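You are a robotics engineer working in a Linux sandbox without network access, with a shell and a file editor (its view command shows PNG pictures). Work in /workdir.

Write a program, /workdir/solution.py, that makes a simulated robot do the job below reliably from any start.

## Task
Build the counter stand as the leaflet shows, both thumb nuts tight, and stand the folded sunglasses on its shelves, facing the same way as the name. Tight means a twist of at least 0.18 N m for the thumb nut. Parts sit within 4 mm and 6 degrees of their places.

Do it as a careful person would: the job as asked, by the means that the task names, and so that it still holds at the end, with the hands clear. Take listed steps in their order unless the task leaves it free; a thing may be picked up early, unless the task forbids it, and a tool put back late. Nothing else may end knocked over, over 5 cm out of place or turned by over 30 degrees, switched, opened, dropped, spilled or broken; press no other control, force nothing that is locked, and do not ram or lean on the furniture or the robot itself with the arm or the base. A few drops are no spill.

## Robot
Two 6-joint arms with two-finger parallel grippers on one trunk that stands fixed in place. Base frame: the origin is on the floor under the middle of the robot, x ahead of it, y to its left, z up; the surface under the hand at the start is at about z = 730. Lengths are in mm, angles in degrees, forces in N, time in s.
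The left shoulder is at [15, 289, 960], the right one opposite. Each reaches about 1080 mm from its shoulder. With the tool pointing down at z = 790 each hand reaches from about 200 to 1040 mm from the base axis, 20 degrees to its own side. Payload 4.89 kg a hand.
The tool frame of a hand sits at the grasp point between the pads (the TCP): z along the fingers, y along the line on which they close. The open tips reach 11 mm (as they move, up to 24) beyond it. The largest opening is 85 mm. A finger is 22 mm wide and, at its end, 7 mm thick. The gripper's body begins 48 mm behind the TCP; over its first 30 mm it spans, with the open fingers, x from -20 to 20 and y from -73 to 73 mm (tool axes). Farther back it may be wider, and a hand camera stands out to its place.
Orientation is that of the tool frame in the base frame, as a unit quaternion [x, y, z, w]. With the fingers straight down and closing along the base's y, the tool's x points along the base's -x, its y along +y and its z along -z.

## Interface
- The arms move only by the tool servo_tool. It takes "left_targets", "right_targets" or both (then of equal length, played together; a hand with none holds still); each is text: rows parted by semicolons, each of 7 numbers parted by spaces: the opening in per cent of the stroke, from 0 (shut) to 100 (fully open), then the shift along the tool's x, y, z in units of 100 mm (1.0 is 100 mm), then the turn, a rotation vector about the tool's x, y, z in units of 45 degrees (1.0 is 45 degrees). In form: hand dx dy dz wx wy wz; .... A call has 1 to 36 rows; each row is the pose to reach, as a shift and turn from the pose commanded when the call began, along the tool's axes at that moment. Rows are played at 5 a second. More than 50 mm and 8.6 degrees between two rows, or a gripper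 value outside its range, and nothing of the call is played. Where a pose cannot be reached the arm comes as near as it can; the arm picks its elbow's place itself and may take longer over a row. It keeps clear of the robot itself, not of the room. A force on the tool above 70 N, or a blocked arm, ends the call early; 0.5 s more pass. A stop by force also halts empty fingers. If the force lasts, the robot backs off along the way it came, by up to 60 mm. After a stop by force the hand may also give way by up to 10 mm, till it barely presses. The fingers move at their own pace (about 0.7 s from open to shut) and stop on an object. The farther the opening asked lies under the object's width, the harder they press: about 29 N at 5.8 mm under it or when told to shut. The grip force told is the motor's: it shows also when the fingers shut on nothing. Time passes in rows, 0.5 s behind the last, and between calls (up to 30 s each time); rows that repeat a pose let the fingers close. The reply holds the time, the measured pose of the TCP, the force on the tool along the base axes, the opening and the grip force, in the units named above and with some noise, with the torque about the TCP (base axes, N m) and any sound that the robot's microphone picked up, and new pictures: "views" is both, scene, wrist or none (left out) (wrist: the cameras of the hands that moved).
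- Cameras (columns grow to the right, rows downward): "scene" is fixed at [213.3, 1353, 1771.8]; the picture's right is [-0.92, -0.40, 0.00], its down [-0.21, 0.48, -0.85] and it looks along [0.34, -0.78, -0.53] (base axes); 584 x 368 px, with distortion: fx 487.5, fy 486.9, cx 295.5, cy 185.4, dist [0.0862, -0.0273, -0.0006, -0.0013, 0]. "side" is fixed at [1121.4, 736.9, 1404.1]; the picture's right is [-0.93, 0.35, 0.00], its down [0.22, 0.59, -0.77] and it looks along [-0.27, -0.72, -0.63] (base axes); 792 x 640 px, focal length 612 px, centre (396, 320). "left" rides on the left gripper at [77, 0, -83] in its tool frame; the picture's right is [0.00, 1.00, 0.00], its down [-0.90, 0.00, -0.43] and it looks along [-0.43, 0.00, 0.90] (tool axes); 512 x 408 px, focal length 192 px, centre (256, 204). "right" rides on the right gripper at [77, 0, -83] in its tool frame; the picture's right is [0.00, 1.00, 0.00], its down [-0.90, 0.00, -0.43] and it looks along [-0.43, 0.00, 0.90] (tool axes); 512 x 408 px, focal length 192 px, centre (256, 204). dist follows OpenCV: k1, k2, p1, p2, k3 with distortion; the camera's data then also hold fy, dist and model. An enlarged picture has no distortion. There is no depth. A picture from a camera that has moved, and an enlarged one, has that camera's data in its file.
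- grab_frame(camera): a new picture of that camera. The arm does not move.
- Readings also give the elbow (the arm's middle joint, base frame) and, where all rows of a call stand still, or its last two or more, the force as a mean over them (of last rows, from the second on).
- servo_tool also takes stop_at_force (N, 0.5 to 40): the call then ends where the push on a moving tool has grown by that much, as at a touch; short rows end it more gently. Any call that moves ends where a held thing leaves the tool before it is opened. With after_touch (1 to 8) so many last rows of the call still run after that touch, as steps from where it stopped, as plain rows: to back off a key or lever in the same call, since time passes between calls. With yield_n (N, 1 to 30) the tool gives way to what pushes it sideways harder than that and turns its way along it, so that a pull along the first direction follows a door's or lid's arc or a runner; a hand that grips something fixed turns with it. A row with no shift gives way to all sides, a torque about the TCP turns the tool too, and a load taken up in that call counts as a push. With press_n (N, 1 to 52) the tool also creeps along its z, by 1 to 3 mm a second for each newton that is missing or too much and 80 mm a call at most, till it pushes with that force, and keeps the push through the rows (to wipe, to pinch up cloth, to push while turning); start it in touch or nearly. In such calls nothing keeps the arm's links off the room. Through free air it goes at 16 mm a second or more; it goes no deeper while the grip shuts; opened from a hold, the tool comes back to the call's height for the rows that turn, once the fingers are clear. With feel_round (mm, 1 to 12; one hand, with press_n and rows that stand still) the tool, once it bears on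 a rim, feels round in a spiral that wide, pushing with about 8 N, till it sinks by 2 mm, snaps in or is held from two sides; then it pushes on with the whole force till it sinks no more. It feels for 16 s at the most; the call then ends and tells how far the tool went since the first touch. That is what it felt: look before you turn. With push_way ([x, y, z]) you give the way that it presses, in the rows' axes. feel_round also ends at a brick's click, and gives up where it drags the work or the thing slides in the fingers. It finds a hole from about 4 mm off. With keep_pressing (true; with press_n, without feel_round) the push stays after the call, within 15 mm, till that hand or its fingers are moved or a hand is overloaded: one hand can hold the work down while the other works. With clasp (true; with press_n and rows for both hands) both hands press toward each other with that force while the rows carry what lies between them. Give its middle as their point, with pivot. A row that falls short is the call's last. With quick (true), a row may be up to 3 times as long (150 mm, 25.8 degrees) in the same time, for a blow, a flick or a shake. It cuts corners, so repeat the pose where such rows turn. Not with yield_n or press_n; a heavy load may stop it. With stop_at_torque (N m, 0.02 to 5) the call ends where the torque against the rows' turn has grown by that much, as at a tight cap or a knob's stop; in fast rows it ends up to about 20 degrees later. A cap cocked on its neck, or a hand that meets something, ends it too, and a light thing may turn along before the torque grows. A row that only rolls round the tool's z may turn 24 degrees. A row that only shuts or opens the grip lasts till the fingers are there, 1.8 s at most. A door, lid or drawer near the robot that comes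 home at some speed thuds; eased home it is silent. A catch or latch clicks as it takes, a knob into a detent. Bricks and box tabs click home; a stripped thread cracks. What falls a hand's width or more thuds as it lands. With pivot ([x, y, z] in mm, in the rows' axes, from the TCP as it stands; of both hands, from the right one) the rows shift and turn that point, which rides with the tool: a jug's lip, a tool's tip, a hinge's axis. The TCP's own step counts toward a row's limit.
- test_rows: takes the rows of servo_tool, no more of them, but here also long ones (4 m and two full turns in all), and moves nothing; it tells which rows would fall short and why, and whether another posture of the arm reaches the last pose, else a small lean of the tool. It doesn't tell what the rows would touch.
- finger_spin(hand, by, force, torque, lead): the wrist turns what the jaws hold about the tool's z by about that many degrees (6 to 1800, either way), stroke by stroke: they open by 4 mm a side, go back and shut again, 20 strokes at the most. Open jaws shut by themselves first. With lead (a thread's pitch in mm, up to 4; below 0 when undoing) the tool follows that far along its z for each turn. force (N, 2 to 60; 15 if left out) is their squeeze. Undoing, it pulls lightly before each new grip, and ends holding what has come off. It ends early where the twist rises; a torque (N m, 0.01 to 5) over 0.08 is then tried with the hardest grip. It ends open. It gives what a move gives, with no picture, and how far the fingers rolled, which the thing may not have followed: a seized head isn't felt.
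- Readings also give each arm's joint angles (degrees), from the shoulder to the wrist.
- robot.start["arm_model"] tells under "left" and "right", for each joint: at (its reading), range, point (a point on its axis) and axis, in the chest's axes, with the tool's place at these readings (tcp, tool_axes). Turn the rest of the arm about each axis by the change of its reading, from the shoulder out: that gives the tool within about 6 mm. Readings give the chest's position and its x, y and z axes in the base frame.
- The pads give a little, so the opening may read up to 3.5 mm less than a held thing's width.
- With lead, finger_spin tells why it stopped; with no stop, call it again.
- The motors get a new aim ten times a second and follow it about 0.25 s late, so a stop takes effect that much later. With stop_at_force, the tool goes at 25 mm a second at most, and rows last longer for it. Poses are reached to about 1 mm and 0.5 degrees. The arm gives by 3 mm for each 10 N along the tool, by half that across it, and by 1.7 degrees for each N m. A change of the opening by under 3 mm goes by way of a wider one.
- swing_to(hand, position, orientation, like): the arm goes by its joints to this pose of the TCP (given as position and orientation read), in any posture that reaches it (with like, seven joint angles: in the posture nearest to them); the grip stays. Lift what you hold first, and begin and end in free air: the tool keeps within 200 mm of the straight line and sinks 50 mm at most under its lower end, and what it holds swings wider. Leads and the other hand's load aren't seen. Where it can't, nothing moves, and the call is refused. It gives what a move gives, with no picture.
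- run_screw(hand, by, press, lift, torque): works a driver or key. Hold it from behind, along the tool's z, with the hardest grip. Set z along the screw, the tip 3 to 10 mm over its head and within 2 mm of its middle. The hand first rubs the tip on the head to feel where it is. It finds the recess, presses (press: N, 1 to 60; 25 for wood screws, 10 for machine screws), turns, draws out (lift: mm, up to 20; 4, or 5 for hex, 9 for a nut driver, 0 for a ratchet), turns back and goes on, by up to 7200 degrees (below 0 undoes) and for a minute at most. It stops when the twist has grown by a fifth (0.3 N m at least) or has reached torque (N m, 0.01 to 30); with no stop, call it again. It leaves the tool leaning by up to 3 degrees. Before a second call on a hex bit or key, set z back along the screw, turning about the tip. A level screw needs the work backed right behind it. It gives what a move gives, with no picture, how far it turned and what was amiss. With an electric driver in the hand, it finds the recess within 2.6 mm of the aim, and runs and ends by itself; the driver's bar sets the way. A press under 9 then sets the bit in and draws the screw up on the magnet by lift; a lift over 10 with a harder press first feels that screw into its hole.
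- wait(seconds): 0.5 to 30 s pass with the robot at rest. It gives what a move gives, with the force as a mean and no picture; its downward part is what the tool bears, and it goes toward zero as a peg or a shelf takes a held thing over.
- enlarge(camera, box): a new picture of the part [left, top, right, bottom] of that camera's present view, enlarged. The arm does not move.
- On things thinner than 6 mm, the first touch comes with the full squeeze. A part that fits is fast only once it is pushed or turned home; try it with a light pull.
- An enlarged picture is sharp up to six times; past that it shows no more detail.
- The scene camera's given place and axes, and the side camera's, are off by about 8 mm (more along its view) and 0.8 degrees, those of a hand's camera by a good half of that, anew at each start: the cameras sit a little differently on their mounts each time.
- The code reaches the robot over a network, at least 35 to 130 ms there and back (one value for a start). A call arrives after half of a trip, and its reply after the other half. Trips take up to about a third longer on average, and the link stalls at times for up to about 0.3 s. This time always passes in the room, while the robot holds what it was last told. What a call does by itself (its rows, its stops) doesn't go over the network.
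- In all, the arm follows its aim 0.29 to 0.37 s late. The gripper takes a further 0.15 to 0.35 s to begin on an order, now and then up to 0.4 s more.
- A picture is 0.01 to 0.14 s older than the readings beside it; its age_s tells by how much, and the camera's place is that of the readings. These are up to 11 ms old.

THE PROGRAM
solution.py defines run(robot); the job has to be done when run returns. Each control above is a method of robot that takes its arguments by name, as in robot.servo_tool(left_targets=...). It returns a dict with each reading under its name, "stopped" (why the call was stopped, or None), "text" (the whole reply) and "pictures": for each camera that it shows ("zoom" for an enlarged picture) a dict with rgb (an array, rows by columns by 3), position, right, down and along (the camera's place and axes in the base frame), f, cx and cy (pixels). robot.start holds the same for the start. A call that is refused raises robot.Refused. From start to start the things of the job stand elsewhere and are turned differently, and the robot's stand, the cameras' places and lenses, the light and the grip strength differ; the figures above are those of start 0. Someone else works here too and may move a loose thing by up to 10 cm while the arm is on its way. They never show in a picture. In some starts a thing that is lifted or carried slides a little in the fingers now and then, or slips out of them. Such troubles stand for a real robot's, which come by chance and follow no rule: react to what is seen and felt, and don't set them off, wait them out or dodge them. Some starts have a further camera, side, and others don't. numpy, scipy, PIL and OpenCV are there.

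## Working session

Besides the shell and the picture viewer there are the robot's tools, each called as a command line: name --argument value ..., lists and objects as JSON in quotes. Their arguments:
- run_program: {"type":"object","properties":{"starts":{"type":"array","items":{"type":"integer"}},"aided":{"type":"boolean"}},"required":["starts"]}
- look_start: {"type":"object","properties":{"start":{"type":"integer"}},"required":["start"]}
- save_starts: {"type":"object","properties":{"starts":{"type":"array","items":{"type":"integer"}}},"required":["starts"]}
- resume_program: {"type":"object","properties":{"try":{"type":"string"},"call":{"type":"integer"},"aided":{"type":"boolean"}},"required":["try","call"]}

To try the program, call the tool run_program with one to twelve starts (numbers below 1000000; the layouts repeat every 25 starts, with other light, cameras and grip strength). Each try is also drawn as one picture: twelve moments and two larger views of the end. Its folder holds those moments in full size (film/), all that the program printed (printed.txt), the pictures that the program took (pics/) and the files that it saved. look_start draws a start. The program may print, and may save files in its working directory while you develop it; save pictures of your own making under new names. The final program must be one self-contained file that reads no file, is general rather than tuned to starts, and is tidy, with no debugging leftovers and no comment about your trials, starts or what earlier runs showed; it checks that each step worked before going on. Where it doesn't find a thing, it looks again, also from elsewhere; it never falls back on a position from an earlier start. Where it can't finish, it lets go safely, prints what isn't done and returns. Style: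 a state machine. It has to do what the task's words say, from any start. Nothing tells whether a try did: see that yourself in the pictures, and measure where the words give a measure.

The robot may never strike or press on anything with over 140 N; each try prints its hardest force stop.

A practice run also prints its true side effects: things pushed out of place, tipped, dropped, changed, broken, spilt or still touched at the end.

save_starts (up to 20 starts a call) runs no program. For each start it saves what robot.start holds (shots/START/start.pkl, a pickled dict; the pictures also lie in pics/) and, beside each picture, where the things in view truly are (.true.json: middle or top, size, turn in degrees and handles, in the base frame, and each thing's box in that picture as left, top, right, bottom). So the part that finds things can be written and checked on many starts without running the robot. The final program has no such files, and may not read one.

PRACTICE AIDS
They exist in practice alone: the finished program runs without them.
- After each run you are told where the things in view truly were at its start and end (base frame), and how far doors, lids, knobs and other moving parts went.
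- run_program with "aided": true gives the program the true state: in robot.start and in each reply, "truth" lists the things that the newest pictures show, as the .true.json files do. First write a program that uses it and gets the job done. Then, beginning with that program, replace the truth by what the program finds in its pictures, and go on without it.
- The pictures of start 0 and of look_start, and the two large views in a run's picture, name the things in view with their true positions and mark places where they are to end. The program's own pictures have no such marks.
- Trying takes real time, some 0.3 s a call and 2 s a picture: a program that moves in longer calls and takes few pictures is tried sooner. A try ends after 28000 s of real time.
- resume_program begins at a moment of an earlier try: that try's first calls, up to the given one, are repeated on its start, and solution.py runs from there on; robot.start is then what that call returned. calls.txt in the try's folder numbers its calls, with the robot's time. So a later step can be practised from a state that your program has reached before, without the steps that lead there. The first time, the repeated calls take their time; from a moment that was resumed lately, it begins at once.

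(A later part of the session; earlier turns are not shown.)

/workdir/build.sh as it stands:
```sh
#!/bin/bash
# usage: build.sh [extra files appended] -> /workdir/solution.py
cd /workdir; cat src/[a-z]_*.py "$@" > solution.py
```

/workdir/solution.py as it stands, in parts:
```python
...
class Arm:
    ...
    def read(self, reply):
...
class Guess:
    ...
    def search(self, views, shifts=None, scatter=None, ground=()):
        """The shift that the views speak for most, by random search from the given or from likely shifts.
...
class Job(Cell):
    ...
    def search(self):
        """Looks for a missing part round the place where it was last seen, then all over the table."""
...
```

```bash
cd /workdir; cat src/e_plan.py
```

```text
# ---------------------------------------------------------------------------- planning

STAND_OFF = 85.0
HOVER = 16.0
SKEWS = {"board": ((12, 22, 32), (12, 22, 32)), "mirror": ((), (3, 6)), "other": ((12, 22, 32), (12, 22))}
BALANCE = 26.0
TILTS = frame(turn=[0 * Z, *np.kron([[-90], [-45], [45], [90]], [X, Y])])


class Trouble(Exception):
    """Something did not go as planned."""


class NoWay(Trouble):
    """The arm can't get there."""


@functools.cache
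def hand_boxes(opening):
    """The gripper, with a margin round all but its pads."""
    boxes = gripper_boxes(opening)
    return np.concatenate([boxes[:2], grown(boxes[2:], 3)])


def hands_of(grips, opened=False, releasing=False):
    return np.array([hand_boxes(grip.opening(releasing) if opened else grip.width) for grip in grips])


def visit_costs(arm, poses, grips, obstacles, rise, releasing=False):
    """What it costs the arm to take a part from, or leave it at, each pose by each grip (inf: it can't)."""
    tools = poses[:, None] @ tools_of(grips)
    shut, opened = hands_of(grips), hands_of(grips, True, releasing)
    stages = [(tools, shut), (along(Z, rise) @ tools, shut)]
    stages += [(tools @ along(Z, -back), opened) for back in (0, 25, 55, STAND_OFF)]
    joints, margins = arm.solve(np.array([stage for stage, _ in stages]))
    margin = np.where(np.ptp(joints[..., 5], axis=0) < 90, margins.min(0), -1)
    room = np.where(margin > 0, 10.0, -1.0)
    for (_, hands), stage in zip(stages, joints):
        live = np.nonzero(room > 1.2)
        if len(live[0]):
            room[live] = np.minimum(room[live], clearance(arm.boxes(stage[live], hands[live[1]]), obstacles, 10))
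    lean = np.degrees(np.arccos(np.clip(-tools[..., 2, 2], -1, 1)))
    costs = 0.6 * (lean / 60) ** 2 + 1.5 * np.maximum(0, 1 - margin / 20) ** 2 + 0.5 * (1 - room / 10) ** 2
    return np.where(room > 1.2, costs, np.inf)


def joint_path(arm, corners, spacing=10.0):
    """Joint angles along straight legs in joint space, about `spacing` of hand travel apart."""
    path = [corners[:1]]
    for start, end in zip(corners, corners[1:]):
        travel = np.radians(np.abs(end - start)) @ (900, 900, 550, 350, 300, 150)
        path.append(np.linspace(start, end, int(travel / spacing / 2) + 2)[1:])
    return np.concatenate(path)


def route(arm, start, goal, hand, obstacles, table, brink):
    """A free way in joint space, and the room along it: out into free air, across, and in again.

    A load is kept beyond x = `brink`, over the table, where that can be done.
    """
    low_things = np.concatenate([obstacles, [box((500, 1500), 1200, (0, table + 45))]])

    def ways_out(joints, wanted, asides):
        tool = arm.links(joints)[0]
        inward = unit((arm.base - place_of(tool)) * (1, 1, 0))
        shifts = np.array([up * Z + back * inward + aside * np.cross(Z, inward) for up, back, aside
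                           in itertools.product((0, 30, 70, 120, 180, 250), (0, 30, 80, 160), asides)])
        tools = np.concatenate([frame(shifts) @ tool, tool @ along(Z, [-50, -110])])
        ends, margins = arm.solve(tools)
        costs = np.r_[length(shifts), 50, 110] + 8 * bool(arm.load) * np.maximum(0, brink - tools[:, 0, 3])
        usable = (margins > -2) & (np.abs(ends[:, 5] - joints[5]) < 90)
        usable[usable] = clearance(arm.boxes(ends[usable], hand), low_things, wanted) >= wanted
        least = min(clearance(arm.boxes(joints, hand), obstacles, wanted) - 2, wanted - 2)
        legs = [joint_path(arm, np.array([joints, end])) for end in ends[usable]]
        return [(cost, leg[-1]) for cost, leg in zip(costs[usable], legs)
                if clearance(arm.boxes(leg, hand), obstacles, wanted).min() > least]

    def free(corners, wanted):
        path = joint_path(arm, np.array(corners), 20)
        return clearance(arm.boxes(path, hand), low_things, wanted).min() > wanted - 3

    for wanted, asides in ((35, [0]), (18, [0]), (8, [0]), (8, range(-180, 181, 60))):
        pairs = sorted(itertools.product(ways_out(start, wanted, asides), ways_out(goal, wanted, asides)),
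                       key=lambda pair: pair[0][0] + pair[1][0])
        trials = [[first, last] for (_, first), (_, last) in pairs[:100:3] + pairs[100::12 * len(asides) ** 2]]
        trials += [[first, (first + last) / 2 + (0, -up, bend, bend - up, 0, 0), last]
                   for up, bend in ((15, 0), (30, 10), (45, 35))
                   for (_, first), (_, last) in pairs[::max(1, len(pairs) // 6)]]
        for corners in trials:
            if (np.array(corners) < JOINT_HIGH + 2).all() and free(corners, wanted):
                path = joint_path(arm, np.array([start, *corners, goal]), 4)
                return path, clearance(arm.boxes(path, hand), obstacles, 35)
    raise NoWay(f"the {arm.name} arm finds no free way")


def viewpoints(arm, target, points, obstacles, screens, slants, distances, prefer=None):
    """Tool frames from which the arm's camera sees the points round `target`, the best first."""
    options = np.array(list(itertools.product(range(0, 360, 20), slants, distances, range(0, 360, 45))), float)
    heading, slant, distance, roll = options.T
    rays = frame(target) @ about(Z, heading) @ about(Y, 180 - slant)
    cameras = rays @ along(Z, -distance) @ about(Z, roll) @ about(X, -12)
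    tools = cameras @ inv(CAMERA_MOUNT)
    joints, margins = arm.solve(tools)
    live = (margins > 6) & (tools[:, 2, 2] < 0.1)
    live[live] = clearance(arm.boxes(joints[live], hand_boxes(STROKE)), obstacles, 40) >= 40
    tools, joints, eyes = tools[live], joints[live], place_of(cameras[live])
    spots, index = np.unique(eyes.round(1), axis=0, return_inverse=True)
    unseen = hidden(spots, points, screens, 3).mean(1)[index]
    costs = 6 * unseen + np.abs(joints - arm.joints).max(1) / 200 + np.maximum(0, 1 - margins[live] / 25)
    costs += (distance[live] - distances[0]) / 300 + np.abs(slant[live] - slants[0]) / 50
    if prefer:
        costs += prefer(unit(target - eyes), tools)
    return tools[np.argsort(costs)]


def stroke_range(arm, axis, grip, obstacles):
    """The angles about the axis between which the hand can turn a nut, the more anticlockwise one first."""
    angles = np.arange(-150, 151, 5)
    joints, margins = arm.solve(axis @ about(Z, angles) @ grip.tool)
    free = (margins > 2) & (clearance(arm.boxes(joints, hand_boxes(grip.opening(True))), obstacles, 2) > 1)
    high = np.min(angles[~free & (angles > 0)], initial=155) - 5
    low = np.max(angles[~free & (angles < 0)], initial=-155) + 5
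    if high - low < 30:
        raise NoWay(f"the {arm.name} arm has no room to turn the nut")
    spare = max(0, high - low - 150) // 2
    return high - spare, low + spare


@dataclass(eq=False)
class Plan:
    """How a part gets on: who holds it and how, and to which pose it goes for what."""
    cost: float
    arm: Arm
    grip: Grip
    action: str
    pose: np.ndarray
    next_grip: Grip = None


def best_of(plans):
    return min(filter(None, plans), key=lambda plan: plan.cost, default=None)


def cheapest(grips, costs, count):
    order = [i for i in np.argsort(costs)[:count] if np.isfinite(costs[i])]
    return [grips[i] for i in order], costs[order]


def spread(grips, costs, count):
    """Cheap grips that differ from one another."""
    grips, costs = cheapest(grips, costs, len(grips))
    tools, chosen = tools_of(grips), []
    handicap = np.zeros(len(grips))
    for _ in range(min(count, len(grips))):
        chosen.append(np.argmin(costs + handicap))
        distance, angle = apart(tools[chosen[-1]], tools)
        handicap = np.maximum(handicap, 1.5 * np.exp(-distance / 40 - angle / 30))
        handicap[chosen] = np.inf
    return [grips[i] for i in chosen], costs[chosen]


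class Planner:
    """Finds the way of one thing to its seat: straight, from hand to hand, or by way of the table."""

    def __init__(self, cell, thing, step):
        self.cell, self.thing, self.step, self.shape = cell, thing, step, thing.shape
        self.obstacles = cell.obstacles(thing)
        self.seats = cell.foot.pose @ step.seat @ self.shape.turns
        if self.shape is MIRROR:
            self.seats = np.concatenate(along(Z, [0, 8, 16, 24, 32])[:, None] @ self.seats)
        self.drops = self.seats[:, 2, 3] - self.seats[0, 2, 3]

    def distrust(self, arm, grips):
        """The extra cost of grips like those that have failed."""
        gaps = [apart(plan.grip.tool, tools_of(grips)) for plan in self.cell.setbacks if plan.arm is arm]
        return sum(0.5 * np.exp(-distance / 30 - angle / 25) for distance, angle in gaps)

    def seating(self, arm, grips):
        """The cost of seating the thing by each grip, and the seat that goes with it."""
        rise = self.step.entry + HOVER
        costs = np.concatenate([
            visit_costs(arm, self.seats[self.drops == drop], grips, self.obstacles, rise - drop, True) + drop / 3
            for drop in np.unique(self.drops)])
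        if self.shape is NUT:
            turned = [np.roll(costs, notches, 0) for notches in range(6)]
            costs = np.max(turned[:3], 0) + np.tensordot((1.5, 0.4, 0.4), np.isinf(turned[3:]), 1)
        return costs.min(0) + [grip.cost for grip in grips] + self.distrust(arm, grips), self.seats[costs.argmin(0)]

    def endings(self):
        """For each arm, good grips by which it can seat the thing, with their costs."""
        return {arm: spread(self.shape.grips, self.seating(arm, self.shape.grips)[0], 24) for arm in self.cell.arms}

    @property
    def relays(self):
        """For each arm, grips by which it can pass the thing on: a tall one by hand, others by way of the table."""
        arms, grips = self.cell.arms, self.shape.grips
        if self.shape.tall:
            pairs = self.pairs(dict.fromkeys(arms, (grips, np.full(len(grips), 4.0))), self.endings)
            costs = {grip: cost for cost, _, grip, _ in reversed(pairs)}
        else:
            costs = {grip: grip.cost + 8 + 4 * grip.tool[2, 2] for grip in grips}
        return dict.fromkeys(arms, spread(list(costs), np.array(list(costs.values())), 12))

    def picks(self, grips):
        """For each arm, those of the grips by which it can take the thing, with their costs."""
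        if not grips:
            return {}
        if self.shape is NUT:
            grips = [replace(grip, tool=turn @ grip.tool) for turn in self.shape.turns for grip in grips]
        taken, pose = [grip.taken() for grip in grips], self.thing.pose[None]
        skews = np.array([grip.slant for grip in grips])
        costs = {arm: visit_costs(arm, pose, taken, self.obstacles, self.thing.rise)[0] + (skews > 0) + skews / 15
                 + self.distrust(arm, grips) for arm in self.cell.arms}
        return {arm: cheapest(grips, costs[arm], len(grips)) for arm in costs if np.isfinite(costs[arm]).any()}

    def askew(self, grips):
        """The grips turned off the part's faces, for what is too far away to take squarely."""
        thing, turned = self.thing, []
        swings, tilts = SKEWS.get(thing.name, SKEWS["other"] if not thing.carrier else ((), ()))
        for grip in grips:
            closing, pivot = (thing.pose @ grip.tool)[:3, 1], 12 * Z if thing.carrier else np.array(grip.spot)
            turns = [angle * Z for angle in swings] + [angle * unit(np.cross(Z, closing)) for angle in tilts]
            for turn in turns + [-turn for turn in turns]:
                skew = frame(pivot, turn @ thing.pose[:3, :3]) @ frame(-pivot)
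                turned.append(replace(grip, skew=skew, slack=16 + length(turn) * (4 if thing.carrier else 0.9)))
        return turned

    def grip_sets(self):
        """The usual grips, then ever more strained ones."""
        yield self.shape.grips
        steep = [grip for grip in self.shape.grips if (self.thing.pose @ grip.tool)[2, 2] < -0.4]
        leaned = [grip.leaned(angle) for grip in steep for angle in (-5, 5)]
        for grips in (leaned + self.askew(steep), self.askew(leaned)):
            reached = np.max([arm.solve(self.thing.pose @ tools_of([grip.taken() for grip in grips]))[1]
                              for arm in self.cell.arms], 0) > 0
            yield self.shape.admitted(list(itertools.compress(grips, reached)))

    def from_table(self):
        plan = None
        for grips, enough in zip(self.grip_sets(), (6, np.inf, np.inf)):
            plan = best_of([plan, self.onward(self.picks(grips))])
            if plan and plan.cost < enough:
                break
        if not plan and self.shape is MIRROR and lies_flat(self.thing.pose):
            return self.onward(self.picks(mirror_levers())) or self.by_sliding()
        return plan or self.by_drawing_out()

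    def by_drawing_out(self):
        """A short slide that takes a lying thing away from what hems it in."""
        cell, thing = self.cell, self.thing
        if thing.carrier or thing.corners[:, 2].max() > cell.table + 60:
            return None
        face, plans = upper_face(thing), []
        presses = tip_presses(round(max(self.shape.radius - 25, 0)), (90, 270))
        for heading, distance in itertools.product(about(Z, np.arange(0, 360, 30)), (35, 70)):
            way = frame(np.outer(np.linspace(0, distance, 6), heading[:3, 0]))
            room = clearance(way[:, None] @ thing.hull, self.obstacles[2:], 70)
            if room.min() > min(room[0] - 1, 20) and cell.inland(place_of(way[-1] @ face)) > 50:
                for arm in cell.arms:
                    costs = visit_costs(arm, way @ face, presses, self.obstacles, 30).max(0) - room[-1] / 10
                    plans += [Plan(cost + press.cost + distance / 100, arm, press, "slide", way[-1] @ face)
                              for press, cost in zip(presses, costs + self.distrust(arm, presses)) if cost < np.inf]
        return best_of(plans)

    def by_sliding(self):
        """The first leg of a way on which the mirror is slid till its middle is `BALANCE` from the table's edge."""
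        cell, thing, face = self.cell, self.thing, upper_face(self.thing)
        beneath = [other for other in cell.things
                   if face[2, 3] > cell.table + 8 and clearance(thing.hull, other.hull) < 4]
        obstacles, start = cell.obstacles(thing, *beneath), along(Z, cell.table + 4 - face[2, 3]) @ face

        def room(first, last, boxes):
            way = blend(first, last, np.linspace(0, 1, 20))
            return clearance(way[:, None] @ MIRROR_LYING @ MIRROR.hull, boxes[2:], 8)

        def usable(arm, faces, presses):
            costs = visit_costs(arm, faces, presses, obstacles, 30).max(0) + [press.cost for press in presses]
            return cheapest(presses, costs, len(presses))

        openings = {arm: presses for arm in cell.arms
                    if (presses := usable(arm, face[None], tip_presses(75, range(0, 360, 45)))[0])}
        square, levers = 90 * np.round(turn_of(start) / 90), [grip.taken() for grip in mirror_levers()]
        ends = [frame((cell.table_front + BALANCE, start[1, 3] + aside, start[2, 3]), square)
                for aside in range(-300, 301, 50)]
        ends = [end for end in ends if cell.inland(place_of(end) + 100 * X) > 90 and any(
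            np.isfinite(visit_costs(arm, (end @ MIRROR_LYING)[None], levers, obstacles, 15)).any()
            for arm in cell.arms)]
        stops = frame([(x, y, 0) for x, y in itertools.product(range(-200, 201, 50), repeat=2)]) @ start
        stops = [stop for stop in stops if cell.inland(place_of(stop)) > 90]
        ways = [(apart(start, stop)[0] + apart(stop, end)[0] + 100, stop, end) for stop in stops for end in ends]
        ways += [(apart(start, end)[0], end, end) for end in ends if not beneath]
        for cost, stop, end in sorted(ways, key=lambda way: way[0]):
            first_leg = room(start, stop, obstacles)
            if first_leg.min() > first_leg[0] - 1 and room(stop, end, self.obstacles).min() > 7:
                leg = blend(start, stop, np.linspace(0, 1, 15))
                plans = [Plan(cost + strain, arm, press, "slide", stop) for arm, presses in openings.items()
                         for press, strain in zip(*usable(arm, leg, presses))]
                if plans:
                    return best_of(plans)
        return None

    def onward(self, holds):
        """The best plan from any of the holds: {arm: (grips, costs so far)}."""
        plans = []
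        for arm, (grips, costs) in holds.items():
            ends, seats = self.seating(arm, grips)
            best = np.argmin(costs + ends)
            if np.isfinite(ends[best]):
                plans.append(Plan(costs[best] + ends[best], arm, grips[best], "seat", seats[best]))
        if min((plan.cost for plan in plans), default=np.inf) > 3 and not self.shape.tall:
            plans.append(self.by_table(holds))
        if min((plan.cost for plan in plans if plan), default=np.inf) > (3 if self.shape.tall else 9):
            plans.append(self.by_hand(holds, self.endings))
        if not any(plans) and not self.thing.carrier:
            awkward = {arm: hold for arm, hold in holds.items()
                       if self.shape.tall or min(grip.tool[2, 2] for grip in hold[0]) > -0.5}
            plans.append(self.by_hand(awkward, self.relays))
        return best_of(plans)

    def by_table(self, holds):
        spots = self.cell.free_spots(self.thing)
        if not len(spots) or not holds:
            return None
        onward = np.full(len(spots), np.inf)
        for arm, (grips, costs) in self.endings.items():
            if grips:
                onward = np.minimum(onward, (visit_costs(arm, spots, grips, self.obstacles, 20) + costs).min(1))
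        plans = []
        for arm, (grips, costs) in holds.items():
            grips, costs = spread(grips, costs + [min(grip.cost, 0.6) for grip in grips], 12)
            total = visit_costs(arm, spots, grips, self.obstacles, 20, True) + costs + onward[:, None] + 1.5
            spot, grip = np.unravel_index(total.argmin(), total.shape)
            if np.isfinite(total.min()):
                plans.append(Plan(total.min(), arm, grips[grip], "put down", spots[spot]))
        return best_of(plans)

    def by_hand(self, holds, endings):
        pairs = self.pairs(holds, endings)[:80:2]
        return self.meeting(pairs, TILTS[:1]) or self.meeting(pairs, TILTS[1:])

    def pairs(self, holds, endings):
        """The holds of one hand and endings of the other that leave each other room, the cheapest first."""
        def sweep(grips):
            opened = hands_of(grips, True)
            return tools_of(grips)[:, None] @ np.concatenate([along(Z, -back) @ opened for back in (0, 25, 55)], 1)

        pairs = []
        for giver, (grips, costs) in holds.items():
            taker = self.cell.other(giver)
            grips, costs = spread(grips, costs + [grip.cost / 2 for grip in grips], 60)
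            shut, swept = tools_of(grips)[:, None] @ hands_of(grips), sweep(grips)
            for end, end_cost in zip(*endings[taker]):
                room = np.minimum(clearance(shut, sweep([end])[0], 15),
                                  clearance(swept, end.tool @ hand_boxes(end.width), 15))
                pairs += [(cost + end_cost + 2 * (1 - gap / 15) ** 2, giver, grip, end)
                          for cost, gap, grip in zip(costs, room, grips) if gap > 4]
        return sorted(pairs, key=lambda pair: pair[0])

    def meeting(self, pairs, tilts):
        """The best hand-over by one of the pairs of grips, with the thing tilted in one of the given ways."""
        poses, beyond = self.cell.free_air(self.thing, tilts)
        plans = []
        for cost, giver, grip, end in pairs:
            taker = self.cell.other(giver)
            costs = 3 * beyond + sum(visit_costs(arm, poses, [hold], self.obstacles, 0)[:, 0]
                                     for arm, hold in ((giver, grip), (taker, end)))
            for index in np.argsort(costs)[:min(4, np.isfinite(costs).sum())]:
                backs = along(Z, [0, -STAND_OFF])
                first, second = (arm.boxes(arm.solve(poses[index] @ hold.tool @ backs)[0], hand_boxes(hold.opening()))
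                                 for arm, hold in ((giver, grip), (taker, end)))
                if all(clearance(one[:, :6], np.concatenate(other), 40).min() >= 40
                       for one, other in ((first, second), (second, first))):
                    plans.append(Plan(cost + costs[index] / 2 + 1.5, giver, grip, "hand over", poses[index], end))
                    break
            if len(plans) >= 5:
                break
        return best_of(plans)
```

```bash
cd /workdir; ./build.sh; python3 - <<'E'
import ast,re,collections
s=open('solution.py').read(); t=ast.parse(s)
names=set()
for n in ast.walk(t):
    if isinstance(n,(ast.FunctionDef,ast.ClassDef)): names.add(n.name)
    if isinstance(n,ast.Name) and isinstance(n.ctx,ast.Store): names.add(n.id)
    if isinstance(n,(ast.Import,ast.ImportFrom)):
        for a in n.names: names.add(a.asname or a.name)
    if isinstance(n,ast.Attribute) and isinstance(n.ctx,ast.Store): names.add(n.attr)
c=collections.Counter(re.findall(r'\w+',s))
print('once:',[n for n in names if c[n]<2])
print([l for l in s.split('\n') if re.search(r'\b(open\(|pickle|truth|trial|debug|imwrite|start \d|run \d)',l)])
E
```

```text
once: []
['        trials = [[first, last] for (_, first), (_, last) in pairs[:100:3] + pairs[100::12 * len(asides) ** 2]]', '        trials += [[first, (first + last) / 2 + (0, -up, bend, bend - up, 0, 0), last]', '        for corners in trials:']
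```

```bash
cd /workdir; sed -i 's/\btrials\b/options/' src/e_plan.py; grep -n "trials" src/*.py; awk 'length>120' src/*.py; python3 - <<'E'
s=open('src/e_plan.py').read()
s=s.replace("""                   for up, bend in ((15, 0), (30, 10), (45, 35))
                   for (_, first)""","""                    for up, bend in ((15, 0), (30, 10), (45, 35))
                    for (_, first)""")
open('src/e_plan.py','w').write(s)
E
./build.sh; python3 -c "import solution; print('ok')"; tail -3 solution.py; cp solution.py dev/solution_run040.py; rm -rf /tmp/src_run040; cp -r src /tmp/src_run040
```

```text
ok

def run(robot):
    Job(robot).work()
```

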